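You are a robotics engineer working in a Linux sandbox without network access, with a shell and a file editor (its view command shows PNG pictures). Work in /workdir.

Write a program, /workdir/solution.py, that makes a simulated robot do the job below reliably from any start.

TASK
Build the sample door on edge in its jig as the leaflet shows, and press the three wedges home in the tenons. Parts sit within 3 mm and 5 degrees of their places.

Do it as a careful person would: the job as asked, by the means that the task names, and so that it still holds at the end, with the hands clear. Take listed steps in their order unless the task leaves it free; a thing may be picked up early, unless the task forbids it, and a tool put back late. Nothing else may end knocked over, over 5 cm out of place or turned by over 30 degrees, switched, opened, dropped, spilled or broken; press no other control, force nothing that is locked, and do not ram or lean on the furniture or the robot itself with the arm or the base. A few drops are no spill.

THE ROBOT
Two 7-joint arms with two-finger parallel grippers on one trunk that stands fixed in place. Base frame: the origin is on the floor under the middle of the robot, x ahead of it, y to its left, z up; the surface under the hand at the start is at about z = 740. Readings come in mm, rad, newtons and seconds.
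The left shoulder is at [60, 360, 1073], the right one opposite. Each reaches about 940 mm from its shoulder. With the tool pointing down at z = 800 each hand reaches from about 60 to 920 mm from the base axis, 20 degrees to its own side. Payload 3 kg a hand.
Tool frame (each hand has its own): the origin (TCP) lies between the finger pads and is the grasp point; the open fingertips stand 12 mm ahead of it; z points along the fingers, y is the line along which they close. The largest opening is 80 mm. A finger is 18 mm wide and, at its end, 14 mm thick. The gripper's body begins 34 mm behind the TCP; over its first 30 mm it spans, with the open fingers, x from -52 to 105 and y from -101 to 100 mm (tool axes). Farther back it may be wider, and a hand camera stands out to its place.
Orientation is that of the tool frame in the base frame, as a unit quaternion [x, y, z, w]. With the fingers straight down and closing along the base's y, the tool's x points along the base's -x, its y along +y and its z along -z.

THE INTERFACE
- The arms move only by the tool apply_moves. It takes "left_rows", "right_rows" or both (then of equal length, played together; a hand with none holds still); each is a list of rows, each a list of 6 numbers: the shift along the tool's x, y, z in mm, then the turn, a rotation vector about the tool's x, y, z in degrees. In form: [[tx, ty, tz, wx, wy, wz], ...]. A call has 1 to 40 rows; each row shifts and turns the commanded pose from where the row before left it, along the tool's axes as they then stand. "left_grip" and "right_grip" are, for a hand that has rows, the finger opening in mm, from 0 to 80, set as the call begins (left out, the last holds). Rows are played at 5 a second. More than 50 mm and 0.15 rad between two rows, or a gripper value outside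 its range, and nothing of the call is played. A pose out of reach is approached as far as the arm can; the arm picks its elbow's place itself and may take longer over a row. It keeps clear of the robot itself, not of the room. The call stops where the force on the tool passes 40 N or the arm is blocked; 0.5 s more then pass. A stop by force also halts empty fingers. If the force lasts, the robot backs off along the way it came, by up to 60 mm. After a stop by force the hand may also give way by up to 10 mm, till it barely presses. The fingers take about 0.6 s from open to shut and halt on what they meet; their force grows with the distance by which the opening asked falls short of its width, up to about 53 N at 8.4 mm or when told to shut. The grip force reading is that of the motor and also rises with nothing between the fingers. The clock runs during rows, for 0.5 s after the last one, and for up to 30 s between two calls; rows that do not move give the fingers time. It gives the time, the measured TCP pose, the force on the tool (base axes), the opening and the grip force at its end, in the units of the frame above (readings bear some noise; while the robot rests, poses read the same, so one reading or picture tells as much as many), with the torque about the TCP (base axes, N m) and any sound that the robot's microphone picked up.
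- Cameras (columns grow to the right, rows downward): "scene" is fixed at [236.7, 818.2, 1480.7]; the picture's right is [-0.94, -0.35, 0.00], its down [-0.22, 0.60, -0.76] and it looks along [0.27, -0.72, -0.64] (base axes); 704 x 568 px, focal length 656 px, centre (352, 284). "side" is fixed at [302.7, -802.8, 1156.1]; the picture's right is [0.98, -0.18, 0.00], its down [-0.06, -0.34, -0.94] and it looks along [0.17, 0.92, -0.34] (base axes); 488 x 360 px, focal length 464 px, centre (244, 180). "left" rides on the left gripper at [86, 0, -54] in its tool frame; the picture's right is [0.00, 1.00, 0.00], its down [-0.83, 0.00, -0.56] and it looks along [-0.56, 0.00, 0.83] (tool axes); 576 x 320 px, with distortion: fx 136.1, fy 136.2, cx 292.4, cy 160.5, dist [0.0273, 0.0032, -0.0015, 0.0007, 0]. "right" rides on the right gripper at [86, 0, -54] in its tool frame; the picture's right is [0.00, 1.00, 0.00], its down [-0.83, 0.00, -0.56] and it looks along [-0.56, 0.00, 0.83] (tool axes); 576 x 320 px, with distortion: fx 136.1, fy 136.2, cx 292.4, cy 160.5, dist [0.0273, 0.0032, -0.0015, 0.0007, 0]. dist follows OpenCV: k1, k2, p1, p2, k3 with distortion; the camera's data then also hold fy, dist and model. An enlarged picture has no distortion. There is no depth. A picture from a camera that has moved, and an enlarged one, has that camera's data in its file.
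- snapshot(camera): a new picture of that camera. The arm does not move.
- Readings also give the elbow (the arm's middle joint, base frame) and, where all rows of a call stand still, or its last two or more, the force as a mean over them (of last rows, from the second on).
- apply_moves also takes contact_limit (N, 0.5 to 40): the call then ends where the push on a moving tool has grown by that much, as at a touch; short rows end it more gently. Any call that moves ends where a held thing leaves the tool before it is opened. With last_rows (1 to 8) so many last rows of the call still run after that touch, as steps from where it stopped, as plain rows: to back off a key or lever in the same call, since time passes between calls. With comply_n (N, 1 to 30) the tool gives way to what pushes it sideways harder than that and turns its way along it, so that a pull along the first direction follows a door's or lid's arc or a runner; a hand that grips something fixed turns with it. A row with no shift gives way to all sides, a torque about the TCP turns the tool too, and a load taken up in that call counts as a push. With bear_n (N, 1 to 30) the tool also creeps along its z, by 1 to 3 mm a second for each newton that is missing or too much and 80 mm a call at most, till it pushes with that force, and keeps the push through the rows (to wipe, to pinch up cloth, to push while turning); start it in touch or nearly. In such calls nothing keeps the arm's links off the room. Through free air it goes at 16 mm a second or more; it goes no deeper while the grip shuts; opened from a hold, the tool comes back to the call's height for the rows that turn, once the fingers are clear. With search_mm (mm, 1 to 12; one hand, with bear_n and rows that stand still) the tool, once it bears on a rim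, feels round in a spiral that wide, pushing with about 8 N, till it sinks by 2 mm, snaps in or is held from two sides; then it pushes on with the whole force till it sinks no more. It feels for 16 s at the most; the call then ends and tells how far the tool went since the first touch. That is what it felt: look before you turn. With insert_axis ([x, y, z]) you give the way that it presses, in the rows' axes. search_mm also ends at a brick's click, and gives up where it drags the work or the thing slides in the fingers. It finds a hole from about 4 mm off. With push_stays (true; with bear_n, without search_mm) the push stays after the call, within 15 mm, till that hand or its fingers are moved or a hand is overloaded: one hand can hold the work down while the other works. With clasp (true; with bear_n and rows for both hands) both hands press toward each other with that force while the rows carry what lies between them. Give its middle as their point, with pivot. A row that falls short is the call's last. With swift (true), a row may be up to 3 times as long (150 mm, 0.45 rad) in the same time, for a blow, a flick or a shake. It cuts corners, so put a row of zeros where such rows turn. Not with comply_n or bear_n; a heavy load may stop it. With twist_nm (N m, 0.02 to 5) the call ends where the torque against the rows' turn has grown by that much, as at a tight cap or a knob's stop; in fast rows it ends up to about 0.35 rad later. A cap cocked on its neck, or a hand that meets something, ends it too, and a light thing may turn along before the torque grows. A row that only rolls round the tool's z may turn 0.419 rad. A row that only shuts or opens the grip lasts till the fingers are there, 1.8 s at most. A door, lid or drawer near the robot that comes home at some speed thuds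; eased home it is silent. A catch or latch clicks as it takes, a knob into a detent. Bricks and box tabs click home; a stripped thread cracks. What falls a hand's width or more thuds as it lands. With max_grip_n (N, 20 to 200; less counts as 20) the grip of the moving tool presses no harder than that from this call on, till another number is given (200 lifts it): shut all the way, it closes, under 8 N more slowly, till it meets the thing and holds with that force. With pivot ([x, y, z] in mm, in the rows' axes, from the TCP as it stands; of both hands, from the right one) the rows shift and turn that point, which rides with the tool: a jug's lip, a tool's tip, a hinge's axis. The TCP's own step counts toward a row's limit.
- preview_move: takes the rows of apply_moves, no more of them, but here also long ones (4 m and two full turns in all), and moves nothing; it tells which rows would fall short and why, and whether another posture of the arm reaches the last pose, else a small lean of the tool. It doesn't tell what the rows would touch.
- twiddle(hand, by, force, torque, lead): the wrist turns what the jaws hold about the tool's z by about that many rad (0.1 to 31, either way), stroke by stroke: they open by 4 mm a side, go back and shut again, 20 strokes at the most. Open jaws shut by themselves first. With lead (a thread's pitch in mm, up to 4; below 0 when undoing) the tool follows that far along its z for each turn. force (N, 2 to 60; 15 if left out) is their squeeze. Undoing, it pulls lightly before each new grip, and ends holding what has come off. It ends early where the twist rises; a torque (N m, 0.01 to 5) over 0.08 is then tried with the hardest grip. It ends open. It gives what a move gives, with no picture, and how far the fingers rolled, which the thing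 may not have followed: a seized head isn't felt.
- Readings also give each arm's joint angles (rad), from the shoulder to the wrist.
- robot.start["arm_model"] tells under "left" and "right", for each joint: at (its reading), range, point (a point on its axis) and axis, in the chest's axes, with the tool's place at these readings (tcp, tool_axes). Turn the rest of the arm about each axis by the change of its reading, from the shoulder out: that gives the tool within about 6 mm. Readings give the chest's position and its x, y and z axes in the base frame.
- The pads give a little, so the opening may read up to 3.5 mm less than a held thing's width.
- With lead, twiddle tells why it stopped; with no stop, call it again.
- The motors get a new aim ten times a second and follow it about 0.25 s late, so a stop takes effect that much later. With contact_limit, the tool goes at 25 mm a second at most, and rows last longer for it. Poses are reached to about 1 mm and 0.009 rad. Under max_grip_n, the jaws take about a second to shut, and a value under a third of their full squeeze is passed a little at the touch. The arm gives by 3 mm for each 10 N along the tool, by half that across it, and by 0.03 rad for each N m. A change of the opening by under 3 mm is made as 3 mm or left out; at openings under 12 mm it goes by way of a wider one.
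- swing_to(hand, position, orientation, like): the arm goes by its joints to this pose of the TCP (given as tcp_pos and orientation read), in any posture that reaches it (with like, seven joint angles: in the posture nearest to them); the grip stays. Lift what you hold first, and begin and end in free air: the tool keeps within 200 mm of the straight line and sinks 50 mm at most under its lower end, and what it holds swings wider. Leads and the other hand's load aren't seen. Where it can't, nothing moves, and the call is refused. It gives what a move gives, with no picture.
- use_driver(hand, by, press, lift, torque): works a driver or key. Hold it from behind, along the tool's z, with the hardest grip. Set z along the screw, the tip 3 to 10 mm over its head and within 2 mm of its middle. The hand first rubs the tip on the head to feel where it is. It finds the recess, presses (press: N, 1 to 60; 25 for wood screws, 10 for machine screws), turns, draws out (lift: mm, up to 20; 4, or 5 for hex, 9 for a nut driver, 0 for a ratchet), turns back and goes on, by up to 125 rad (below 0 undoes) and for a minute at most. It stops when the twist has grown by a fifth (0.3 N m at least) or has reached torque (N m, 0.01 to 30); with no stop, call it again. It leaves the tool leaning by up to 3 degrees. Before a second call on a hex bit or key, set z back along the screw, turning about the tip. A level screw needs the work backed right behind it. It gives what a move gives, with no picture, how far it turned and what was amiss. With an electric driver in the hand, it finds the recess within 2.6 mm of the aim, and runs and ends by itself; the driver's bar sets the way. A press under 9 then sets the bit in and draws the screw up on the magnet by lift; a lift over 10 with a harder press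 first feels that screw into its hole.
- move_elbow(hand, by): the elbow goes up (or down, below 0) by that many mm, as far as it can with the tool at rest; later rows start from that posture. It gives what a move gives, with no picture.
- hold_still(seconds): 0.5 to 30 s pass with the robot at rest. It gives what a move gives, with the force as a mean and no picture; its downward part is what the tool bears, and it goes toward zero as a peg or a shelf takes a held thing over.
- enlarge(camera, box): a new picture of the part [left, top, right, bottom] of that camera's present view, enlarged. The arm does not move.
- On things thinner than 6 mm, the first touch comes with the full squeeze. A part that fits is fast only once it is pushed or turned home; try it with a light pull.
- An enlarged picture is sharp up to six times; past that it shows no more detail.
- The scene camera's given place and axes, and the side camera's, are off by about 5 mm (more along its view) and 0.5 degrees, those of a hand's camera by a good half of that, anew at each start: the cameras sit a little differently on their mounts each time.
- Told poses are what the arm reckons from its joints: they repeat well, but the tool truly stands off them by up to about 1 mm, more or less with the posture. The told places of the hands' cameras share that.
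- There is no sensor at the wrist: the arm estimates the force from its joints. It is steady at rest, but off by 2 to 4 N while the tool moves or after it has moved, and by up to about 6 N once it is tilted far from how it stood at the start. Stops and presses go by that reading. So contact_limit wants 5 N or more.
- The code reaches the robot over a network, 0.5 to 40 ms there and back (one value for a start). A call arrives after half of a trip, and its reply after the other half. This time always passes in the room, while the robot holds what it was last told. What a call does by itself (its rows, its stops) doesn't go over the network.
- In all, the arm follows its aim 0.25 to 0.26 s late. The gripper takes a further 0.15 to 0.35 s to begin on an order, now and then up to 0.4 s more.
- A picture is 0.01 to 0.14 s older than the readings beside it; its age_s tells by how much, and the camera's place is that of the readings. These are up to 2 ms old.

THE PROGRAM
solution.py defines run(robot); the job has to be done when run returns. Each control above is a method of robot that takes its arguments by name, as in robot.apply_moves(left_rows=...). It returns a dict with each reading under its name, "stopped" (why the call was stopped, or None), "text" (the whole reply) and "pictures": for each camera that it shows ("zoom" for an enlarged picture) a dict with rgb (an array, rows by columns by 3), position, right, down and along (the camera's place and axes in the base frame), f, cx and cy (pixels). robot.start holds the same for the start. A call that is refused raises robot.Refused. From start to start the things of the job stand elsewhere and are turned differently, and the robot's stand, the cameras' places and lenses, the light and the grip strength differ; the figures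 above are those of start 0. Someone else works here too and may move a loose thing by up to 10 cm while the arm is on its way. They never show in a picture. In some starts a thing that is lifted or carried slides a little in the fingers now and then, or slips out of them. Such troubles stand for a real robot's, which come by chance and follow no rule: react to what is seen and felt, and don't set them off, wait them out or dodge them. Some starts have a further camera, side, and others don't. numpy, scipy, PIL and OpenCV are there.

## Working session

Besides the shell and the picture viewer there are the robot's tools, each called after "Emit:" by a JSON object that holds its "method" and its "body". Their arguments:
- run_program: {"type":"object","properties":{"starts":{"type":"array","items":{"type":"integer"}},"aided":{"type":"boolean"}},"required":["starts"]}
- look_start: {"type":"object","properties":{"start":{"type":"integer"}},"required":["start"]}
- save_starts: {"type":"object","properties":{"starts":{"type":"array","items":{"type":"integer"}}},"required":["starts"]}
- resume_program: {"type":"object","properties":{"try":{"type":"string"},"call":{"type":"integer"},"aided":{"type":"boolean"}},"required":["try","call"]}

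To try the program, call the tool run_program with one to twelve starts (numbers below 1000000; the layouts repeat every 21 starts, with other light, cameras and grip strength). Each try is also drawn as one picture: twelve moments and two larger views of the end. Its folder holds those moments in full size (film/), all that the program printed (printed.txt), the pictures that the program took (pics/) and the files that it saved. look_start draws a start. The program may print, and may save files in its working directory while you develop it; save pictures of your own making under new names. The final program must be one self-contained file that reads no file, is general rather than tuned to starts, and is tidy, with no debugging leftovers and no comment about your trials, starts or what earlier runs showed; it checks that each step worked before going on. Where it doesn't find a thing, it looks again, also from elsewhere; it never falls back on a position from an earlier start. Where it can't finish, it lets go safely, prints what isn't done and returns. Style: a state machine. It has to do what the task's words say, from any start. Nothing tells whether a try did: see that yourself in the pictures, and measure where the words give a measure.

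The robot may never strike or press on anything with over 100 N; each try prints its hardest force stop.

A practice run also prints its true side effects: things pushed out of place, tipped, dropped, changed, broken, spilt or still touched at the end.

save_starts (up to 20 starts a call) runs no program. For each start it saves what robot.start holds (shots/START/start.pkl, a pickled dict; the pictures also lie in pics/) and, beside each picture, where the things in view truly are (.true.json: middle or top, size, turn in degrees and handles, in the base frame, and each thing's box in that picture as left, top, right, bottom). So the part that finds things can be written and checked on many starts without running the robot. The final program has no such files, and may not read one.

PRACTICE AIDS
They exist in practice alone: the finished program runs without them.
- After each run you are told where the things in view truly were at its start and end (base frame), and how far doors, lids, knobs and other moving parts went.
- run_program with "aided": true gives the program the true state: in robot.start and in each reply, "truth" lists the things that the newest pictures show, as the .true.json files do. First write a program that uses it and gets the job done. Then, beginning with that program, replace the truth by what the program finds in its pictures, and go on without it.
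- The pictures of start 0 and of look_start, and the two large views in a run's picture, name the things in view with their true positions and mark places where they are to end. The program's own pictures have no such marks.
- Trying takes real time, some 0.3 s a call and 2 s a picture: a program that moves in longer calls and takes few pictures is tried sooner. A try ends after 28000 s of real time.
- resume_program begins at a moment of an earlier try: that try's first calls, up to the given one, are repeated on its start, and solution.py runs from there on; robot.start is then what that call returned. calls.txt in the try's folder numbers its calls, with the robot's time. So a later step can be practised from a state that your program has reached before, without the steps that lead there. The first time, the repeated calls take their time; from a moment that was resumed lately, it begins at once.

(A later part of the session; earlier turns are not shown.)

```bash
cd /workdir && ls && wc -l src/* && cat build.sh && cat dev/hook.py && cat solution.py
```

```text
build.sh
core.py
data
dev
pics
runs
shots
solution.py
src
start0
    18 src/00_head.py
   245 src/10_geometry.py
   103 src/20_models.py
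   243 src/30_vision.py
   162 src/40_arm.py
   283 src/50_finding.py
    87 src/55_grasps.py
   231 src/60_cell.py
   360 src/70_hands.py
   157 src/80_door.py
   229 src/90_job.py
  2118 total
#!/bin/bash
# ./build.sh -> core.py (library for dev) ; ./build.sh final -> solution.py
cd /workdir
cat src/*.py > core.py
if [ "$1" = final ]; then grep -v '^\s*note(' core.py > solution.py; fi
import sys,os,time,pickle,traceback,copy
sys.path.insert(0,'/workdir'); sys.dont_write_bytecode=True
import numpy as np,cv2
np.set_printoptions(precision=2,suppress=True,linewidth=200)
import core
LOG=open('log.txt','w'); T0=time.time(); NOW=[0,0]; PICS=[0]
os.makedirs('ov',exist_ok=True); os.makedirs('st',exist_ok=True)
STOP=[None]
class Halt(Exception): pass
def draw(views,things):
    ims=[]
    for v in views:
        im=v.rgb.copy()
        for th in things:
            t=core.Track(v,th,things,1.0)
            if t.count:
                uv=v.project(core.moved(th.pose,t.points))[0]
                for p,q in zip(uv,t.support()):
                    x,y=np.rint(p).astype(int); im[max(y-1,0):y+1,max(x-1,0):x+1]=(0,255,255) if q>.4 else (255,0,255)
        ims.append(im)
    if not ims: return
    w=max(i.shape[1] for i in ims);h=max(i.shape[0] for i in ims)
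    ims=[np.pad(i,((0,h-i.shape[0]),(0,w-i.shape[1]),(0,0))) for i in ims]
    if len(ims)>1 and len(ims)%2: ims.append(ims[0]*0)
    im=np.vstack([np.hstack(ims[i:i+2]) for i in range(0,len(ims),2)])
    PICS[0]+=1; cv2.imwrite(f'ov/{PICS[0]:03d}.jpg',im[...,::-1],[1,90]); return f'ov/{PICS[0]:03d}'
def note(text,views=None,things=(),job=None):
    if views: text+=' #'+str(draw(views,things))
    print(f'[{NOW[1]} {NOW[0]:.0f}s r{time.time()-T0:.0f} c{time.process_time():.0f}]',text,file=LOG,flush=True)
    if job is not None:
        r,rep=job.robot,job.reply; job.robot=job.reply=None
        pickle.dump(job,open(f'st/{NOW[1]:04d}.pkl','wb')); job.robot,job.reply=r,rep
        if STOP[0] and STOP[0](job): raise Halt()
core.note=note
class Spy:
    def __init__(s,r): s.r=r; s.start=r.start; s.Refused=r.Refused; s.truth=r.start.get('truth')
    def __getattr__(s,k):
        def f(**kw):
            try: rep=getattr(s.r,k)(**kw)
            except s.Refused as e:
                note(f'   > REFUSED {k} {e}'); raise
            NOW[1]+=1
            if 'time_s' in rep: NOW[0]=rep['time_s']
            if rep.get('truth'): s.truth=rep['truth']
            extra=[l for l in rep['text'].split('\n') if not l.startswith(('time_s','left_','right_','chest'))]
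            if k not in('enlarge','preview_move') and (extra or rep['stopped']): note(f"   > {k} {' '.join(extra)[:230]}")
            return rep
        return f
def restore(robot,path):
    job=pickle.load(open(path,'rb')); job.robot=Spy(robot); job.reply=robot.start
    NOW[1]=int(os.path.basename(path)[:4])
    for t in job.things: t.shape=core.SHAPES[t.name]
    for s in job.seats:
        n=core.Seat(s.name,s.place[0,3],s.place[2,3]); s.entry,s.depth=n.entry,n.depth
    return job
def go(job):
    try: job.run()
    except Halt: note('halt')
    except Exception: note(traceback.format_exc()); traceback.print_exc()
import sys
sys.path.insert(0,'/workdir/dev')
from hook import *
def run(robot):
    STOP[0]=lambda j: len(j.troubles)>0 or len(j.built())>=1 and j.state=='choose'
    go(core.Job(Spy(robot)))
```

```bash
cd /workdir && cat src/00_head* src/10_geometry* src/20_models*
```

```text
"""Build the sample door on edge in its jig and press the three wedges home.

The parts are known solids.  They are found by carving a voxel volume out of hand-camera
pictures and are then placed exactly by fitting their edges.  A state machine follows the
leaflet: hinge stile, three rails, red, white and red boards, lock stile, wedges.

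Units are mm and rad unless a name says degrees.  Poses are 4 x 4 matrices; a twist is a
shift followed by a rotation vector.
"""
import functools
import itertools

import cv2
import numpy as np
from scipy import ndimage
from scipy.spatial import ConvexHull
from scipy.spatial.transform import Rotation


# ---------------------------------------------------------------- poses and solids

X, Y, Z = np.eye(3)


def unit(v):
    v = np.asarray(v, float)
    return v / np.maximum(np.linalg.norm(v, axis=-1, keepdims=True), 1e-12)


def frame(axes=None, place=(0, 0, 0)):
    pose = np.eye(4)
    if axes is not None:
        pose[:3, :3] = axes
    pose[:3, 3] = place
    return pose


def shift(x=0.0, y=0.0, z=0.0):
    return frame(None, (x, y, z))


def rotation(vector):
    return cv2.Rodrigues(np.array(vector, float))[0]


def rotation_vector(axes):
    return Rotation.from_matrix(axes).as_rotvec()


def turn(axis, degrees):
    return frame(rotation(np.asarray(axis) * np.radians(degrees)))


def inverse(pose):
    return np.linalg.inv(pose)


def moved(pose, points):
    return np.asarray(points, float) @ pose[:3, :3].T + pose[:3, 3]


def offset(poses, vectors):
    """The pose, or stack of poses, shifted by these vectors."""
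    poses = np.array(poses, float)
    poses[..., :3, 3] += vectors
    return poses


def raised(poses, height):
    return offset(poses, np.multiply.outer(height, Z))


def from_twist(twist):
    return frame(rotation(twist[3:]), twist[:3])


def to_twist(pose):
    return np.r_[pose[:3, 3], rotation_vector(pose[:3, :3])]


def adjoint(pose):
    """Maps a small twist in the pose's own axes to one about the base's origin."""
    out = np.zeros((6, 6))
    out[:3, :3] = out[3:, 3:] = pose[:3, :3]
    out[:3, 3:] = np.cross(pose[:3, 3], pose[:3, :3].T).T
    return out


def apart(a, b):
    """Distance in mm and angle in degrees between two poses."""
    cosine = (np.trace(a[:3, :3].T @ b[:3, :3]) - 1) / 2
    return np.linalg.norm(a[:3, 3] - b[:3, 3]), np.degrees(np.arccos(np.clip(cosine, -1, 1)))


def between(a, b, step, degrees, count=1):
    """Poses along the straight way from a (left out) to b, at least count of them."""
    distance, angle = apart(a, b)
    count = int(max(count, np.ceil(distance / step), np.ceil(angle / degrees)))
    spin = rotation_vector(a[:3, :3].T @ b[:3, :3])
    return [frame(a[:3, :3] @ rotation(spin * t), a[:3, 3] + (b[:3, 3] - a[:3, 3]) * t)
            for t in np.arange(1, count + 1) / count]


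def block(x0, x1, y0, y1, z0, z1):
    return np.array(list(itertools.product((x0, x1), (y0, y1), (z0, z1))), float)


def loft(*levels):
    """Corners of stacked rectangles, each given as z, x0, x1, half its depth in y."""
    return np.array([(x, y, z) for z, x0, x1, half in levels
                     for x in (x0, x1) for y in (-half, half)], float)


def mirrored(pieces, axis):
    flip = np.where(np.arange(3) == axis, -1, 1)
    return list(pieces) + [piece * flip for piece in pieces]


def as_box(corners, pose=None):
    """A box as one row: middle, half sizes, axes."""
    pose = np.eye(4) if pose is None else pose
    low, high = corners.min(0), corners.max(0)
    return np.r_[moved(pose, (low + high) / 2), (high - low) / 2, pose[:3, :3].ravel()]


def moved_boxes(pose, boxes):
    """The boxes as seen from outside the pose; for a stack of poses, a stack of such sets."""
    axes, place = pose[..., None, :3, :3], pose[..., None, :3, 3]
    middles = (axes @ boxes[..., :3, None])[..., 0] + place
    turned = (axes @ boxes[..., 6:].reshape(*boxes.shape[:-1], 3, 3)).reshape(*middles.shape[:-1], 9)
    return np.concatenate([middles, np.broadcast_to(boxes[..., 3:6], middles.shape), turned], -1)


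def rod_box(a, b, radius):
    """A box round the line from a to b; for rows of points, rows of boxes."""
    along = unit(b - a)
    side = unit(np.cross(along, np.where(np.abs(along[..., 2:]) < 0.9, Z, X)))
    halves = np.linalg.norm(b - a, axis=-1, keepdims=True) / 2 * Z + (radius, radius, 0)
    axes = np.stack([side, np.cross(along, side), along], -1).reshape(*along.shape[:-1], 9)
    return np.concatenate([(a + b) / 2, halves, axes], -1)


def box_gaps(first, second, far=60.0):
    """Lower bounds of the gaps between two sets of boxes, up to far; below 0 they overlap."""
    gaps = np.full((len(first), len(second)), far)
    axes_a, axes_b = first[:, 6:].reshape(-1, 3, 3), second[:, 6:].reshape(-1, 3, 3)
    reach_a = np.einsum("nij,nj->ni", np.abs(axes_a), first[:, 3:6])
    reach_b = np.einsum("nij,nj->ni", np.abs(axes_b), second[:, 3:6])
    span = second[None, :, :3] - first[:, None, :3]
    i, j = np.nonzero((np.abs(span) - reach_a[:, None] - reach_b[None]).max(2) < far)
    if len(i):
        back = axes_a[i].transpose(0, 2, 1)
        rel, t = back @ axes_b[j], (back @ span[i, j, :, None])[..., 0]
        mag, a, b = np.abs(rel), first[i, 3:6], second[j, 3:6]
        face_a = np.abs(t) - a - (mag @ b[..., None])[..., 0]
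        face_b = np.abs((t[:, None] @ rel)[:, 0]) - b - (a[:, None] @ mag)[:, 0]
        u, v = [1, 2, 0], [2, 0, 1]
        edge = (np.abs(t[:, v, None] * rel[:, u] - t[:, u, None] * rel[:, v])
                - a[:, u, None] * mag[:, v] - a[:, v, None] * mag[:, u]
                - b[:, None, u] * mag[:, :, v] - b[:, None, v] * mag[:, :, u])
        length = np.sqrt(np.maximum(1 - rel ** 2, 1e-9))
        edge = np.where(length > 0.05, edge / length, -1e9).max((1, 2))
        gaps[i, j] = np.minimum(far, np.max([face_a.max(1), face_b.max(1), edge], axis=0))
    return gaps


def least_gaps(sets, obstacles, far=60.0):
    """For each set in a stack of sets of boxes, its least gap to the obstacles."""
    parts = np.array_split(sets, 1 + sets[..., 0].size // 3000)
    gaps = [box_gaps(part.reshape(-1, 15), obstacles, far).min(1, initial=far) for part in parts]
    return np.concatenate(gaps).reshape(sets.shape[:2]).min(1, initial=far)


def rays_into_boxes(origin, rays, boxes):
    """How far each ray goes until it enters one of the boxes."""
    if not len(boxes):
        return np.full(len(rays), np.inf)
    axes = boxes[:, 6:].reshape(-1, 3, 3)
    start = np.einsum("ki,kij->jk", origin - boxes[:, :3], axes)
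    enter, leave = -np.inf, np.inf
    for j in range(3):
        rate = axes[:, :, j] @ rays.T
        rate = 1 / np.where(np.abs(rate) < 1e-9, 1e-9, rate)
        middle, spread = -start[j, :, None] * rate, boxes[:, 3 + j, None] * np.abs(rate)
        enter, leave = np.maximum(enter, middle - spread), np.minimum(leave, middle + spread)
    return np.where((enter < leave) & (enter > 0), enter, np.inf).min(0)


class Shape:
    """A solid made of convex pieces, with points along its edges and boxes round it."""

    def __init__(self, pieces, colour, boxes=None, lines=(), spacing=5.0):
        self.pieces, self.colour = pieces, colour
        corners = np.vstack(pieces)
        self.low, self.high = corners.min(0), corners.max(0)
        self.length_axis = np.eye(3)[(self.high - self.low).argmax()]
        self.corners = block(*np.column_stack([self.low, self.high]).ravel())
        self.boxes = np.array([as_box(corners)] if boxes is None else boxes)
        faces, segments = zip(*map(self.faces_and_edges, pieces))
        most = max(map(len, faces))
        self.planes = np.array([np.vstack([f] + [f[:1]] * (most - len(f))) for f in faces])
        points, tangents = self.along_edges(sum(segments, []), spacing)
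        keep = self.on_crease(points, tangents)
        self.points, self.tangents = points[keep], tangents[keep]
        if len(lines):
            points, tangents = self.along_edges(np.asarray(lines, float), spacing)
            self.points = np.vstack([self.points, points])
            self.tangents = np.vstack([self.tangents, tangents])
        half_turns = [np.eye(4)] + [turn(axis, 180) for axis in (Z, X, Y)]
        self.symmetries = [pose for pose in half_turns if np.abs(self.outside(moved(pose, self.points))).max() < 0.1]
        self.flips = []
        for pose in half_turns:
            if not any(np.allclose(pose, flip @ same) for flip in self.flips for same in self.symmetries):
                self.flips.append(pose)

    @staticmethod
    def faces_and_edges(corners):
        hull = ConvexHull(corners)
        edges = [corners[sorted(set(hull.simplices[i]) & set(hull.simplices[j]))]
                 for i, near in enumerate(hull.neighbors) for j in near
                 if i < j and hull.equations[i, :3] @ hull.equations[j, :3] < 0.999]
        return np.unique(hull.equations.round(6), axis=0), edges

    @staticmethod
    def along_edges(segments, spacing):
        points, tangents = [], []
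        for a, b in segments:
            length = np.linalg.norm(b - a)
            if length > 2.5:
                count = int(max(length / spacing, min(length / 2, 8), 1))
                points.append(a + np.outer((np.arange(count) + 0.5) / count, b - a))
                tangents.append(np.tile((b - a) / length, (count, 1)))
        points, tangents = np.vstack(points), np.vstack(tangents)
        first = np.sort(np.unique(points.round(1), axis=0, return_index=True)[1])
        return points[first], tangents[first]

    def on_crease(self, points, tangents):
        """True where the solid does not simply lie on one side of the point, or all round it."""
        u = unit(np.cross(tangents, (0.31, 0.57, 0.76)))
        v = np.cross(tangents, u)
        count = sum(self.outside(points + 0.2 * (np.cos(a) * u + np.sin(a) * v)) < 0
                    for a in np.arange(24) * np.pi / 12)
        return (np.abs(count - 12) > 1) & (count < 23)

    def lattice(self, margin):
        """Points that fill the shape's boxes, grown by the margin."""
        return np.array([box[:3] + point for box in self.boxes for point in itertools.product(
            *(np.linspace(-half, half, 2 + int(half / 9)) for half in box[3:6] + margin))])

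    def outside(self, points):
        """Roughly how far the points lie outside the solid; below 0 they are inside."""
        return (self.planes[..., :3] @ points.T + self.planes[..., 3:]).max(1).min(0)

    def cast(self, origin, rays):
        """How far each ray goes until it enters the solid."""
        rate = (self.planes[..., :3] @ rays.T).astype(np.float32)
        height = (self.planes[..., :3] @ origin + self.planes[..., 3]).astype(np.float32)
        rate[rate == 0] = 1e-9
        way = -height[..., None] / rate
        enter = np.where(rate < 0, way, 0).max(1)
        leave = np.where(rate > 0, way, np.inf).min(1)
        return np.where(enter < leave, enter, np.inf).min(0)


# ---------------------------------------------------------------- the kit, the bench and the hand
# A part's x runs along the door, its y through the door and its z upward, as it sits when built.

PITCH, SLOT, GROOVE = 132.0, 4.9, 6.0       # between rails; half width and depth of the grooves
JIG_FLOOR, STILE_HALF = 8.0, 18.0
RAIL_HALF, SHOULDER_LOW, SHOULDER_HIGH, FORK_DEPTH = 88.5, -69.5, 50.5, 18.0
BOARD_HALF, WEDGE_HALF = 21.7, 19.0


def family(name):
    return name.split()[-1]


def jig_shape():
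    walls = mirrored(mirrored([block(45, 180, 11.5, 40, JIG_FLOOR, 26)], 1)
                     + [block(160.7, 180, -11.5, 11.5, JIG_FLOOR, 26)], 0)
    pieces = [block(-180, 180, -40, 40, 0, JIG_FLOOR)] + walls
    return Shape(pieces, "grey", [as_box(piece) for piece in pieces], spacing=7)


def stand_shape(half_x, half_y, height, slots=()):
    rims = [[(x + a * 5, b * 11.6, height), (x + c * 5, d * 11.6, height)] for x in slots
            for a, b, c, d in ((-1, -1, 1, -1), (1, -1, 1, 1), (1, 1, -1, 1), (-1, 1, -1, -1))]
    return Shape([block(-half_x, half_x, -half_y, half_y, 0, height)], "grey", lines=rims, spacing=7)


def stile_shape(through):
    """The hinge stile is grooved on top; the lock stile underneath, and its mortises go through."""
    low, high = (GROOVE - 18, 18) if through else (-18, 18 - GROOVE)
    core = [block(11.5, PITCH - 11.5, -SLOT, SLOT, low, high),
            block(PITCH + 11.5, 144.4, -SLOT, SLOT, low, high), block(144.4, 160, -SLOT, SLOT, -18, 18)]
    floor = [] if through else [block(-160, 160, -SLOT, SLOT, -18, -3)]
    cheeks = mirrored([block(-160, 160, SLOT, 11, -18, 18)], 1)
    return Shape(cheeks + mirrored(core, 0) + floor, "wood", spacing=7)


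def rail_shape(both_grooves):
    """An end rail is grooved on its +x side, the lock rail on both sides."""
    root = RAIL_HALF - FORK_DEPTH
    pieces = mirrored([block(-18, 18, SLOT, 11, SHOULDER_LOW, SHOULDER_HIGH)], 1) + [
        block(-18 + GROOVE * both_grooves, 18 - GROOVE, -SLOT, SLOT, SHOULDER_LOW, SHOULDER_HIGH),
        loft((SHOULDER_LOW, -11, 11, 4.5), (-85.5, -11, 11, 4.5), (-RAIL_HALF, -9.2, 9.2, 4.5)),
        block(-11, 11, -4.5, 4.5, SHOULDER_HIGH, root)]
    pieces += mirrored([loft((root, 2.2, 11, 4.5), (84.6, 4.2, 11, 4.5), (RAIL_HALF, 4.75, 9, 4.5))], 0)
    boxes = [as_box(block(-18, 18, -11, 11, SHOULDER_LOW, SHOULDER_HIGH)),
             as_box(block(-11, 11, -4.5, 4.5, -RAIL_HALF, RAIL_HALF))]
    return Shape(pieces, "wood", boxes)


def board_shape(colour):
    face = block(-51.2, 51.2, -4.5, 4.5, 2.3 - BOARD_HALF, BOARD_HALF - 2.3)
    return Shape([np.vstack([face, block(-53.4, 53.4, -2.3, 2.3, -BOARD_HALF, BOARD_HALF)])], colour)


def leaflet_shape():
    """The leaning sheet and its prop; the origin is the middle of its foot, x leads away from the reader."""
    run, rise, depth, half = 151.0, 265.0, 193.0, 210.0
    sheet = np.array([(x + dx, y, z) for x, z in ((0, 0), (run, rise)) for dx in (0, 1) for y in (-half, half)])
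    lean = turn(Y, np.degrees(np.arctan2(run, rise)))
    boxes = [as_box(block(0, 12, -half, half, 0, np.hypot(run, rise)), lean),
             as_box(block(20, depth, -half, half, 0, 4)),
             as_box(block(run - 60, depth - 25, -half, half, 0, 110)),
             as_box(block(run - 20, run + 35, -half, half, 110, 220))]
    return Shape([sheet], "white", boxes, spacing=10)


SHAPES = {"hinge stile": stile_shape(False), "lock stile": stile_shape(True),
          "end rail": rail_shape(False), "lock rail": rail_shape(True),
          "red board": board_shape("red"), "white board": board_shape("white"),
          "wedge": Shape([loft((-WEDGE_HALF, -2.1, 2.1, 4.3), (WEDGE_HALF, -6.95, 6.95, 4.3))], "brown", spacing=3),
          "jig": jig_shape(), "rail stand": stand_shape(130, 58, 24, (-35, 35, 105)),
          "wedge stand": stand_shape(75, 25, 16), "board rack": stand_shape(131, 68, 16),
          "leaflet": leaflet_shape()}

# The fixtures are screwed to the bench.  Its frame lies under the jig's middle, x across the jig.
BENCH_HEIGHT = 740.0
FIXTURES = {"jig": turn(Z, 90), "rail stand": shift(-45, 290), "wedge stand": shift(-40, 405),
            "board rack": shift(-45, -300)}
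BENCH_TOP = block(-255, 345, -1500, 480, -40, 0)
SURROUNDINGS = np.array([as_box(BENCH_TOP), as_box(block(375, 500, -1500, 1500, -700, 1500)),
                         as_box(block(-255, 345, -1500, -530, 0, 35)),
                         as_box(block(110, 345, -1500, -640, 0, 280)),
                         as_box(block(-255, 500, 720, 1500, -700, 1500))])
WORK_AREA = block(-345, 375, -530, 560, 0, 0)
RACK_SLOTS = [shift(44 * i - 110, 0, 5 + BOARD_HALF) @ turn(Z, 90) for i in range(6)]
WEDGE_SLOTS = [shift(48 * i - 48, 0, 4 + WEDGE_HALF) @ turn(Z, 90) for i in range(3)]

# The hand in its tool frame: body, flange, wrist, side box, camera and the camera's stalk.
HAND_BODY = np.array([as_box(block(-21, 21, -103, 103, -110, -34)), as_box(block(-33, 33, -33, 33, -110, -91)),
                      as_box(block(-46, 46, -103, 103, -155, -109)), as_box(block(-50, 50, -50, 50, -295, -155)),
                      as_box(block(-54, -27, -17, 17, -85, -45)),
                      as_box(block(-13.5, 13.5, -14, 14, -14, 13), shift(92.5, 0, -66) @ turn(Y, -34)),
                      rod_box(np.array([85.0, 0, -72]), np.array([25.0, 0, -99]), 7)])
FINGERS = np.array([as_box(piece) for piece in mirrored(
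    [block(-9.3, 9.3, 0, 14.7, -6, 12), block(-10, 10, 7, 20, -16, -6), block(-11, 11, 10, 26.5, -34, -16)], 1)])


def hand_boxes(opening):
    """Boxes round the hand at that opening; for several openings, a stack of such sets."""
    boxes = np.tile(np.vstack([FINGERS, HAND_BODY]), (*np.shape(opening), 1, 1))
    boxes[..., :len(FINGERS), 1] += np.multiply.outer(opening, np.sign(FINGERS[:, 1]) / 2)
    return boxes
```

```bash
cd /workdir && cat src/30_vision* src/40_arm*
```

```text
# ---------------------------------------------------------------- pictures and edge fitting

# Middle and half range of each colour, as warmth log(r / b) and greenness log(g / sqrt(r b)).
COLOURS = {"green": (0.0, 0.25, 0.22, 0.12), "grey": (0.0, 0.0, 0.25, 0.09),
           "wood": (1.15, 0.13, 0.75, 0.17), "red": (0.85, -0.2, 0.45, 0.13),
           "brown": (0.65, -0.06, 0.38, 0.1), "white": (0.1, 0.01, 0.22, 0.08)}
BENCH_GREENNESS = 0.19
ARM_ERROR = np.array([0.6, 0.6, 0.6, 0.0012, 0.0012, 0.0012])
MOUNT_ERROR = np.array([3.0, 3.0, 3.0, 0.006, 0.006, 0.006])
FREE = np.array([30.0, 30.0, 30.0, 0.3, 0.3, 0.3])


class Posed:
    """Anything with a pose that a fit may change."""

    def __init__(self, pose=None):
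        self.pose = np.eye(4) if pose is None else pose


class Thing(Posed):
    def __init__(self, name, shape, pose=None):
        super().__init__(pose)
        self.name, self.shape = name, shape
        self.loose = False                      # a part that is not yet in the door
        self.sure = family(name) != "rail"      # its kind is beyond doubt
        self.failures = {}                      # failed grasps, by arm

    def boxes(self, pose=None):
        return moved_boxes(self.pose if pose is None else pose, self.shape.boxes)

    def cast(self, origin, rays):
        """How far each ray goes until it enters the thing."""
        way = rays_into_boxes(origin, rays, self.boxes())
        near = np.isfinite(way)
        if near.any():
            way[near] = self.shape.cast(moved(inverse(self.pose), origin), rays[near] @ self.pose[:3, :3])
        return way


def tints(rgb):
    """Warmth, greenness and brightness of each pixel."""
    r, g, b = np.moveaxis(np.log(cv2.GaussianBlur(rgb.astype(np.float32), (0, 0), 0.8) + 2), -1, 0)
    return r - b, g - (r + b) / 2, np.exp(g)


class Camera(Posed):
    """A camera's lens and colour cast and, as its pose, the error of its mount."""

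    def __init__(self, name, picture):
        super().__init__()
        self.name, self.cast, self.light = name, (0.0, 0.0), 90.0
        self.size = np.array(picture["rgb"].shape[1::-1])
        self.lens = np.array([[picture["f"], 0, picture["cx"]],
                              [0, picture.get("fy", picture["f"]), picture["cy"]], [0, 0, 1]], float)
        self.distortion = np.array(picture.get("dist", np.zeros(5)), float)
        self.balance([picture["rgb"]])

    def balance(self, pictures):
        """Take the green bench as the measure of colour and brightness."""
        warmth, green, light = np.hstack([np.reshape(tints(rgb), (3, -1)) for rgb in pictures])
        bench = (green > 0.12) & (np.abs(warmth) < 0.35) & (light > 30)
        if bench.mean() > 0.02:
            self.cast = np.median(warmth[bench]), np.median(green[bench]) - BENCH_GREENNESS
            self.light = np.median(light[bench])

    def pixels(self, local):
        """Where points, given in the camera's frame, lie in its whole picture."""
        slopes = np.clip(local[:, :2] / np.maximum(local[:, 2:], 1), -3, 3)
        return cv2.projectPoints(np.column_stack([slopes, np.ones(len(local))]), np.zeros(3), np.zeros(3),
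                                 self.lens, self.distortion)[0][:, 0]


class View:
    """An enlarged picture.  Its station is the arm's error, shared by pictures from one place."""

    def __init__(self, picture, camera, station, blockers):
        axes = np.column_stack([picture["right"], picture["down"], picture["along"]])
        self.told = frame(Rotation.from_matrix(axes).as_matrix(), picture["position"])
        self.camera, self.station, self.blockers = camera, station, blockers
        self.f, self.centre = picture["f"], np.array([picture["cx"], picture["cy"]]) - 0.5
        self.rgb = np.asarray(picture["rgb"])
        self.size = np.array(self.rgb.shape[1::-1])
        self.masks = {}

    @property
    def pose(self):
        return self.told @ self.station.pose @ self.camera.pose

    def project(self, points):
        local = moved(inverse(self.pose), points)
        depth = local[..., 2]
        return local[..., :2] / np.maximum(depth, 1)[..., None] * self.f + self.centre, depth

    def holds(self, pixels, depth, margin=0):
        return (depth > 25) & (pixels >= margin).all(-1) & (pixels < self.size - 1 - margin).all(-1)

    def rays(self, pixels):
        local = np.column_stack([(pixels - self.centre) / self.f, np.ones(len(pixels))])
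        return unit(local) @ self.pose[:3, :3].T

    def mask(self, colour):
        """Per pixel: 2 where it has that colour, 0 where not, 1 where it is too dark to tell."""
        if colour not in self.masks:
            warmth, green, light = tints(self.rgb)
            w, g, w_range, g_range = COLOURS[colour]
            has = ((np.abs(warmth - self.camera.cast[0] - w) < w_range)
                   & (np.abs(green - self.camera.cast[1] - g) < g_range))
            if colour == "white":
                has &= light > 1.25 * self.camera.light
            self.masks[colour] = np.where(has, 2, self.rgb.max(2) < 28).astype(np.uint8)
        return self.masks[colour]

    def coloured(self, colour, pixels):
        at = np.clip(np.rint(pixels), 0, self.size - 1).astype(int)
        return self.mask(colour)[at[..., 1], at[..., 0]] / 2

    def unhidden(self, points, others):
        """True where neither the robot nor one of the other things hides the point."""
        eye = self.pose[:3, 3]
        rays, way = unit(points - eye), np.linalg.norm(points - eye, axis=1)
        clear = rays_into_boxes(eye, rays, self.blockers) > way
        for other in others:
            clear &= other.cast(eye, rays) > way - 1.0
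        return clear


class Track:
    """The picture's edges that lie within reach (mm) of a thing's visible edges."""

    PEAKS = 5

    def __init__(self, view, thing, others, reach):
        self.view, self.thing = view, thing
        shape, eye = thing.shape, view.pose[:3, 3]
        points = moved(thing.pose, shape.points)
        pixels, depth = view.project(points)
        along = view.project(points + shape.tangents @ thing.pose[:3, :3].T)[0] - pixels
        scale = view.f / np.maximum(depth, 1)
        keep = np.flatnonzero(view.holds(pixels, depth, 4) & (np.linalg.norm(along, axis=1) > 0.25 * scale))
        if len(keep):
            way = np.linalg.norm(points[keep] - eye, axis=1)
            keep = keep[thing.cast(eye, unit(points[keep] - eye)) > way - 0.4]
        if len(keep):
            keep = keep[view.unhidden(points[keep], [other for other in others if other is not thing])]
        self.count = len(keep)
        if self.count:
            self.points, self.start, self.scale = shape.points[keep], pixels[keep], scale[keep]
            along = unit(along[keep])
            self.normal = along[:, ::-1] * (1, -1)
            self.offsets, self.strength = self.find_peaks(along, reach)
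            self.weigh_outline()

    def find_peaks(self, along, reach):
        half = int(np.clip(reach * np.median(self.scale), 3, 45)) + 2
        steps = np.arange(-half, half + 1)
        line = self.start[:, None] + steps[:, None] * self.normal[:, None]
        profile = sum(cv2.remap(self.view.rgb, (line + k * along[:, None]).astype(np.float32), None,
                                cv2.INTER_LINEAR, borderMode=cv2.BORDER_REPLICATE).astype(np.float32)
                      for k in (-2, -1, 0, 1, 2)) / 5
        slope = np.linalg.norm(profile[:, 2:] - profile[:, :-2], axis=2)
        light = np.linalg.norm(profile[:, 2:] + profile[:, :-2], axis=2) / 2
        before, here, after = slope[:, :-2], slope[:, 1:-1], slope[:, 2:]
        contrast = np.where((here > before) & (here >= after), here / (light[:, 1:-1] + 40), 0)
        offsets = steps[2:-2] + 0.5 * (before - after) / np.minimum(before - 2 * here + after, -1e-6)
        best = np.argsort(-contrast, axis=1)[:, :self.PEAKS]
        contrast = np.take_along_axis(contrast, best, 1)
        offsets = np.clip(np.take_along_axis(offsets, best, 1), -half, half)
        return offsets, contrast ** 2 / (contrast ** 2 + 0.07 ** 2)

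    def weigh_outline(self):
        """An edge counts for less where the thing's colour is missing on its side of it."""
        view, eye = self.view, self.view.pose[:3, 3]
        found = self.start[:, None] + self.offsets[..., None] * self.normal[:, None]
        for side in (-2.5, 2.5):
            solid = np.isfinite(self.thing.cast(eye, view.rays(self.start + side * self.normal)))
            has = view.coloured(self.thing.shape.colour, found + side * self.normal[:, None])
            self.strength = self.strength * np.where(solid[:, None], 0.3 + 0.7 * has, 1)

    def misses(self):
        """Pixels from the thing's edges, as they now lie, to the edges that were found."""
        now = self.view.project(moved(self.thing.pose, self.points))[0]
        return self.offsets - ((now - self.start) * self.normal).sum(1)[:, None]

    def support(self):
        """From 0 to 1 for each edge point: how well the picture bears it out."""
        width = np.hypot(0.8, 0.4 * self.scale)[:, None]
        return (self.strength * np.exp(-0.5 * (self.misses() / width) ** 2)).max(1)

    def equations(self, blur):
        """Rates of the misses for a twist of the thing about the origin, the misses, their weights."""
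        camera, points = self.view.pose, moved(self.thing.pose, self.points)
        local = moved(inverse(camera), points)
        rate = np.column_stack([self.normal, -(self.normal * local[:, :2]).sum(1) / local[:, 2]])
        rate = rate * (self.view.f / local[:, 2:]) @ camera[:3, :3].T
        misses, width = self.misses(), np.hypot(0.7, blur * self.scale)
        votes = self.strength * np.exp(-0.5 * (misses / width[:, None]) ** 2)
        total = votes.sum(1)
        miss = (votes * misses).sum(1) / np.maximum(total, 1e-9)
        weight = total / (total + 0.15) / (6 * (0.5 + (max(blur, 0.3) * self.scale) ** 2))
        return np.hstack([rate, np.cross(points, rate)]), miss, weight


def fit(views, things, priors, others=(), reaches=(5.0, 1.5)):
    """Move whatever has a prior, {posed: (pose, spread)}, until the things' edges match the views.

    Things, cameras and stations may have priors.  Returns the tracks and each one's covariance.
    """
    slots = {posed: slice(6 * i, 6 * i + 6) for i, posed in enumerate(priors)}
    hiding = list(things) + [other for other in others if other not in things]
    for reach in reaches:
        tracks = [Track(view, thing, hiding, reach) for view in views for thing in things]
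        tracks = [track for track in tracks if track.count]
        for blur in np.geomspace(0.6 * reach, max(0.12 * reach, 0.2), 7):
            normal, right = np.zeros((6 * len(slots),) * 2), np.zeros(6 * len(slots))
            for posed, (pose, spread) in priors.items():
                normal[slots[posed], slots[posed]] += np.diag(spread ** -2.0)
                right[slots[posed]] += to_twist(inverse(posed.pose) @ pose) / spread ** 2
            for track in tracks:
                view = track.view
                rates, miss, weight = track.equations(blur)
                square, pull = rates.T @ (rates * weight[:, None]), rates.T @ (miss * weight)
                parts = [(slots[posed], sign * adjoint(pose)) for posed, sign, pose in (
                    (track.thing, 1, track.thing.pose), (view.camera, -1, view.pose),
                    (view.station, -1, view.told @ view.station.pose)) if posed in slots]
                for rows, a in parts:
                    right[rows] += a.T @ pull
                    for columns, b in parts:
                        normal[rows, columns] += a.T @ square @ b
            step = np.linalg.solve(normal, right)
            for posed, slot in slots.items():
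                posed.pose = posed.pose @ from_twist(step[slot])
    covariance = np.linalg.inv(normal)
    return tracks, {posed: covariance[slot, slot] for posed, slot in slots.items()}


def supports(tracks, thing):
    return np.concatenate([track.support() for track in tracks if track.thing is thing] + [np.zeros(0)])


def station_priors(views):
    return {view.station: (np.eye(4), ARM_ERROR) for view in views}


# ---------------------------------------------------------------- arms

DOWN = frame(np.diag([-1.0, 1.0, -1.0]))
READY = np.array([0.0, 0.0, 0.0, 2.1, 0.0, 1.0, 0.0])


class Trouble(Exception):
    """A step did not go as planned."""


def rotation_errors(wanted, actual):
    return Rotation.from_matrix(wanted @ actual.transpose(0, 2, 1)).as_rotvec()


class Arm:
    """One arm: its kinematics, its latest readings and what it holds."""

    def __init__(self, name, start):
        self.name, self.side = name, 1 if name == "left" else -1
        model = start["arm_model"][name]
        chest = frame(np.transpose(start["chest axes"]), start["chest position"])
        self.zero, (self.low, self.high) = np.array(model["at"]), np.transpose(model["range"])
        self.pivots, self.axes = moved(chest, model["point"]), unit(model["axis"]) @ chest[:3, :3].T
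        self.tool_zero = chest @ frame(Rotation.from_matrix(np.transpose(model["tool_axes"])).as_matrix(),
                                       model["tcp"])
        self.read(start)
        picture = start["pictures"][name]
        axes = Rotation.from_matrix(np.column_stack([picture["right"], picture["down"], picture["along"]]))
        self.mount = inverse(frame(self.tool_zero[:3, :3], self.tool[:3, 3])) @ frame(
            axes.as_matrix(), picture["position"])
        self.camera = Camera(name, picture)
        self.rest = shift(300, 450 * self.side, BENCH_HEIGHT + 390) @ DOWN
        self.rest_joints = self.postures(self.rest)[0]
        self.held, self.grip = None, None       # the held thing and its pose in the tool frame

    def read(self, reply):
        self.tool = frame(Rotation.from_quat(reply[self.name + "_orientation"]).as_matrix(),
                          reply[self.name + "_tcp_pos"])
        self.joints = np.array(reply[self.name + "_joint angles"])
        self.opening = reply[self.name + "_gripper_width"]
        self.force = np.array(reply[self.name + "_ft_force"])

    def forward(self, joints):
        """For rows of joint angles: tool poses, and each joint's pivot and axis."""
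        joints = np.atleast_2d(joints)
        axes, place = np.eye(3)[None], np.zeros((1, 3))
        pivots, directions = np.empty((2, len(joints), 7, 3))
        for i, (pivot, axis) in enumerate(zip(self.pivots, self.axes)):
            pivots[:, i], directions[:, i] = axes @ pivot + place, axes @ axis
            angle, cross = (joints[:, i] - self.zero[i])[:, None, None], np.cross(np.eye(3), axis)
            axes = axes @ (np.eye(3) + np.sin(angle) * cross + (1 - np.cos(angle)) * (cross @ cross))
            place = pivots[:, i] - axes @ pivot
        tools = np.tile(np.eye(4), (len(joints), 1, 1))
        tools[:, :3, :3], tools[:, :3, 3] = axes @ self.tool_zero[:3, :3], axes @ self.tool_zero[:3, 3] + place
        return tools, pivots, directions

    def solve(self, tools, joints, rounds=25):
        """Joint angles for the tool poses, from the given ones on, and which poses were reached."""
        tools = np.reshape(tools, (-1, 4, 4))
        joints = np.array(np.broadcast_to(joints, (len(tools), 7)))
        for count in range(rounds + 1):
            now, pivots, axes = self.forward(joints)
            error = np.hstack([(tools[:, :3, 3] - now[:, :3, 3]) / 300,
                               rotation_errors(tools[:, :3, :3], now[:, :3, :3])])
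            size = np.linalg.norm(error, axis=1, keepdims=True)
            if count == rounds:
                return joints, size[:, 0] < 0.004
            rates = np.concatenate([np.cross(axes, now[:, None, :3, 3] - pivots) / 300, axes], axis=2)
            ease = (READY - joints) * (0.15, 0, 0.15, 0, 0.05, 0, 0) * (count < rounds - 4)
            rest = error * np.minimum(1, 0.6 / np.maximum(size, 1e-9)) - (ease[:, None] @ rates)[:, 0]
            square = rates.transpose(0, 2, 1) @ rates + 0.004 * np.eye(6)
            joints = np.clip(joints + ease + (rates @ np.linalg.solve(square, rest[..., None]))[..., 0],
                             self.low, self.high)

    def postures(self, tools):
        """An easy posture for each tool pose and its strain, which is infinite out of reach."""
        tools = np.reshape(tools, (-1, 4, 4))
        seeds = np.tile(READY, (len(tools), 1))
        wrist = tools[:, :3, 3] - 200 * tools[:, :3, 2] - self.pivots[0]
        seeds[:, 0] = np.arctan2(wrist[:, 1], wrist[:, 0]) * np.sign(self.axes[0, 2])
        now, _, axes = self.forward(seeds)
        spin = Rotation.from_matrix(tools[:, :3, :3] @ now[:, :3, :3].transpose(0, 2, 1)).as_quat()
        roll = 2 * np.arctan2((spin[:, :3] * axes[:, 6]).sum(1), spin[:, 3])
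        middle = (self.low[6] + self.high[6]) / 2
        seeds[:, 6] = np.clip((roll - middle + np.pi) % (2 * np.pi) - np.pi + middle, self.low[6], self.high[6])
        joints, reached = self.solve(tools, seeds)
        return joints, np.where(reached, self.strain(joints), np.inf)

    def reach_costs(self, tools, costs, obstacles):
        """The costs with the strain of each pose added; infinite out of reach or where a link is blocked."""
        costs, free = np.array(costs, float), np.flatnonzero(np.isfinite(costs))
        if len(free):
            joints, strain = self.postures(tools[free])
            costs[free] += np.where(least_gaps(self.link_boxes(joints)[:, 1:], obstacles) > 5, strain, np.inf)
        return costs

    def strain(self, joints):
        """Grows as joints near their ends or the elbow nears the stretch."""
        room = np.minimum(joints - self.low, self.high - joints)
        room[:, 3] = np.minimum(room[:, 3], joints[:, 3] - 0.55)
        cost = (np.maximum(0.5 - room, 0) ** 2).sum(1) * 12 + 0.15 * joints[:, 4] ** 2
        return np.where(room.min(1) > 0.1, cost, np.inf)

    def link_boxes(self, joints):
        """For rows of joint angles, boxes round the upper arm, the forearm and the wrist."""
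        shoulder, elbow, wrist = self.forward(joints)[1][:, [0, 3, 4]].transpose(1, 0, 2)
        along = unit(wrist - elbow)
        return np.stack([rod_box(shoulder, elbow, 70), rod_box(elbow - 60 * along, wrist - 150 * along, 70),
                         rod_box(wrist - 150 * along, wrist + 55 * along, 72)], 1)

    def boxes(self, tool=None, joints=None):
        """Boxes round the whole arm, as it stands or in the given posture."""
        tool, joints = (self.tool, self.joints) if tool is None else (tool, joints)
        return np.vstack([moved_boxes(tool, hand_boxes(self.opening)), self.link_boxes(joints)[0], self.base_box()])

    def base_box(self):
        return rod_box(self.pivots[0] - 340 * Z, self.pivots[0] + 70 * Z, 95)

    def gaps(self, tools, obstacles, opening=None, load=None, joints=None):
        """For each tool pose, the least gap from the obstacles to the hand, its load and (with joints) the links."""
        tools = np.reshape(tools, (-1, 4, 4))
        sets = [moved_boxes(tools, hand_boxes(self.opening if opening is None else opening))]
        if load is not None:
            sets.append(moved_boxes(tools, load))
        if joints is not None:
            sets.append(self.link_boxes(joints)[:, 1:])
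        return least_gaps(np.concatenate(sets, 1), obstacles)

    def load(self):
        return None if self.held is None else self.held.boxes(self.grip)

    def route(self, goal, obstacles):
        """Tool poses that lead to the goal posture clear of the obstacles, or None."""
        ends = np.array([self.joints, goal])
        tools = self.forward(ends)[0]
        needed = min(15.0, 0.85 * self.gaps(tools, obstacles, None, self.load(), ends).min())
        needed = min(needed, needed / 0.7)
        top = tools[:, 2, 3].max()
        vias = [[]]
        for height in (0, 50, 110, 180):
            for back in (0, 80, 160):
                lifted = [shift(-back, 0, top + height - tool[2, 3]) @ tool for tool in tools]
                joints, reached = self.solve(lifted, ends)
                vias += [[joints[i] for i in pick] for pick in ((0,), (1,), (0, 1)) if reached[list(pick)].all()]
        chance = np.random.default_rng(0)
        vias += [[ends[0] + chance.normal(0, 0.25, 7), ends[1] + chance.normal(0, 0.25, 7)] for _ in range(40)]
        for via in vias:
            stops = np.clip([self.joints, *via, goal], self.low, self.high)
            joints = np.vstack([np.linspace(a, b, 2 + int(self.travel(a, b) / 12))[1:]
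                                for a, b in zip(stops, stops[1:])])
            path = self.forward(joints)[0]
            if all(self.gaps(path[k::3], obstacles, None, self.load(), joints[k::3]).min() >= needed
                   for k in range(min(3, len(path)))):
                return path
        return None

    def travel(self, a, b):
        """Roughly how far the hand's corners move between two postures."""
        tools = self.forward(np.linspace(a, b, 5))[0]
        return sum(max(d, 3.5 * angle) for d, angle in map(apart, tools, tools[1:]))
```

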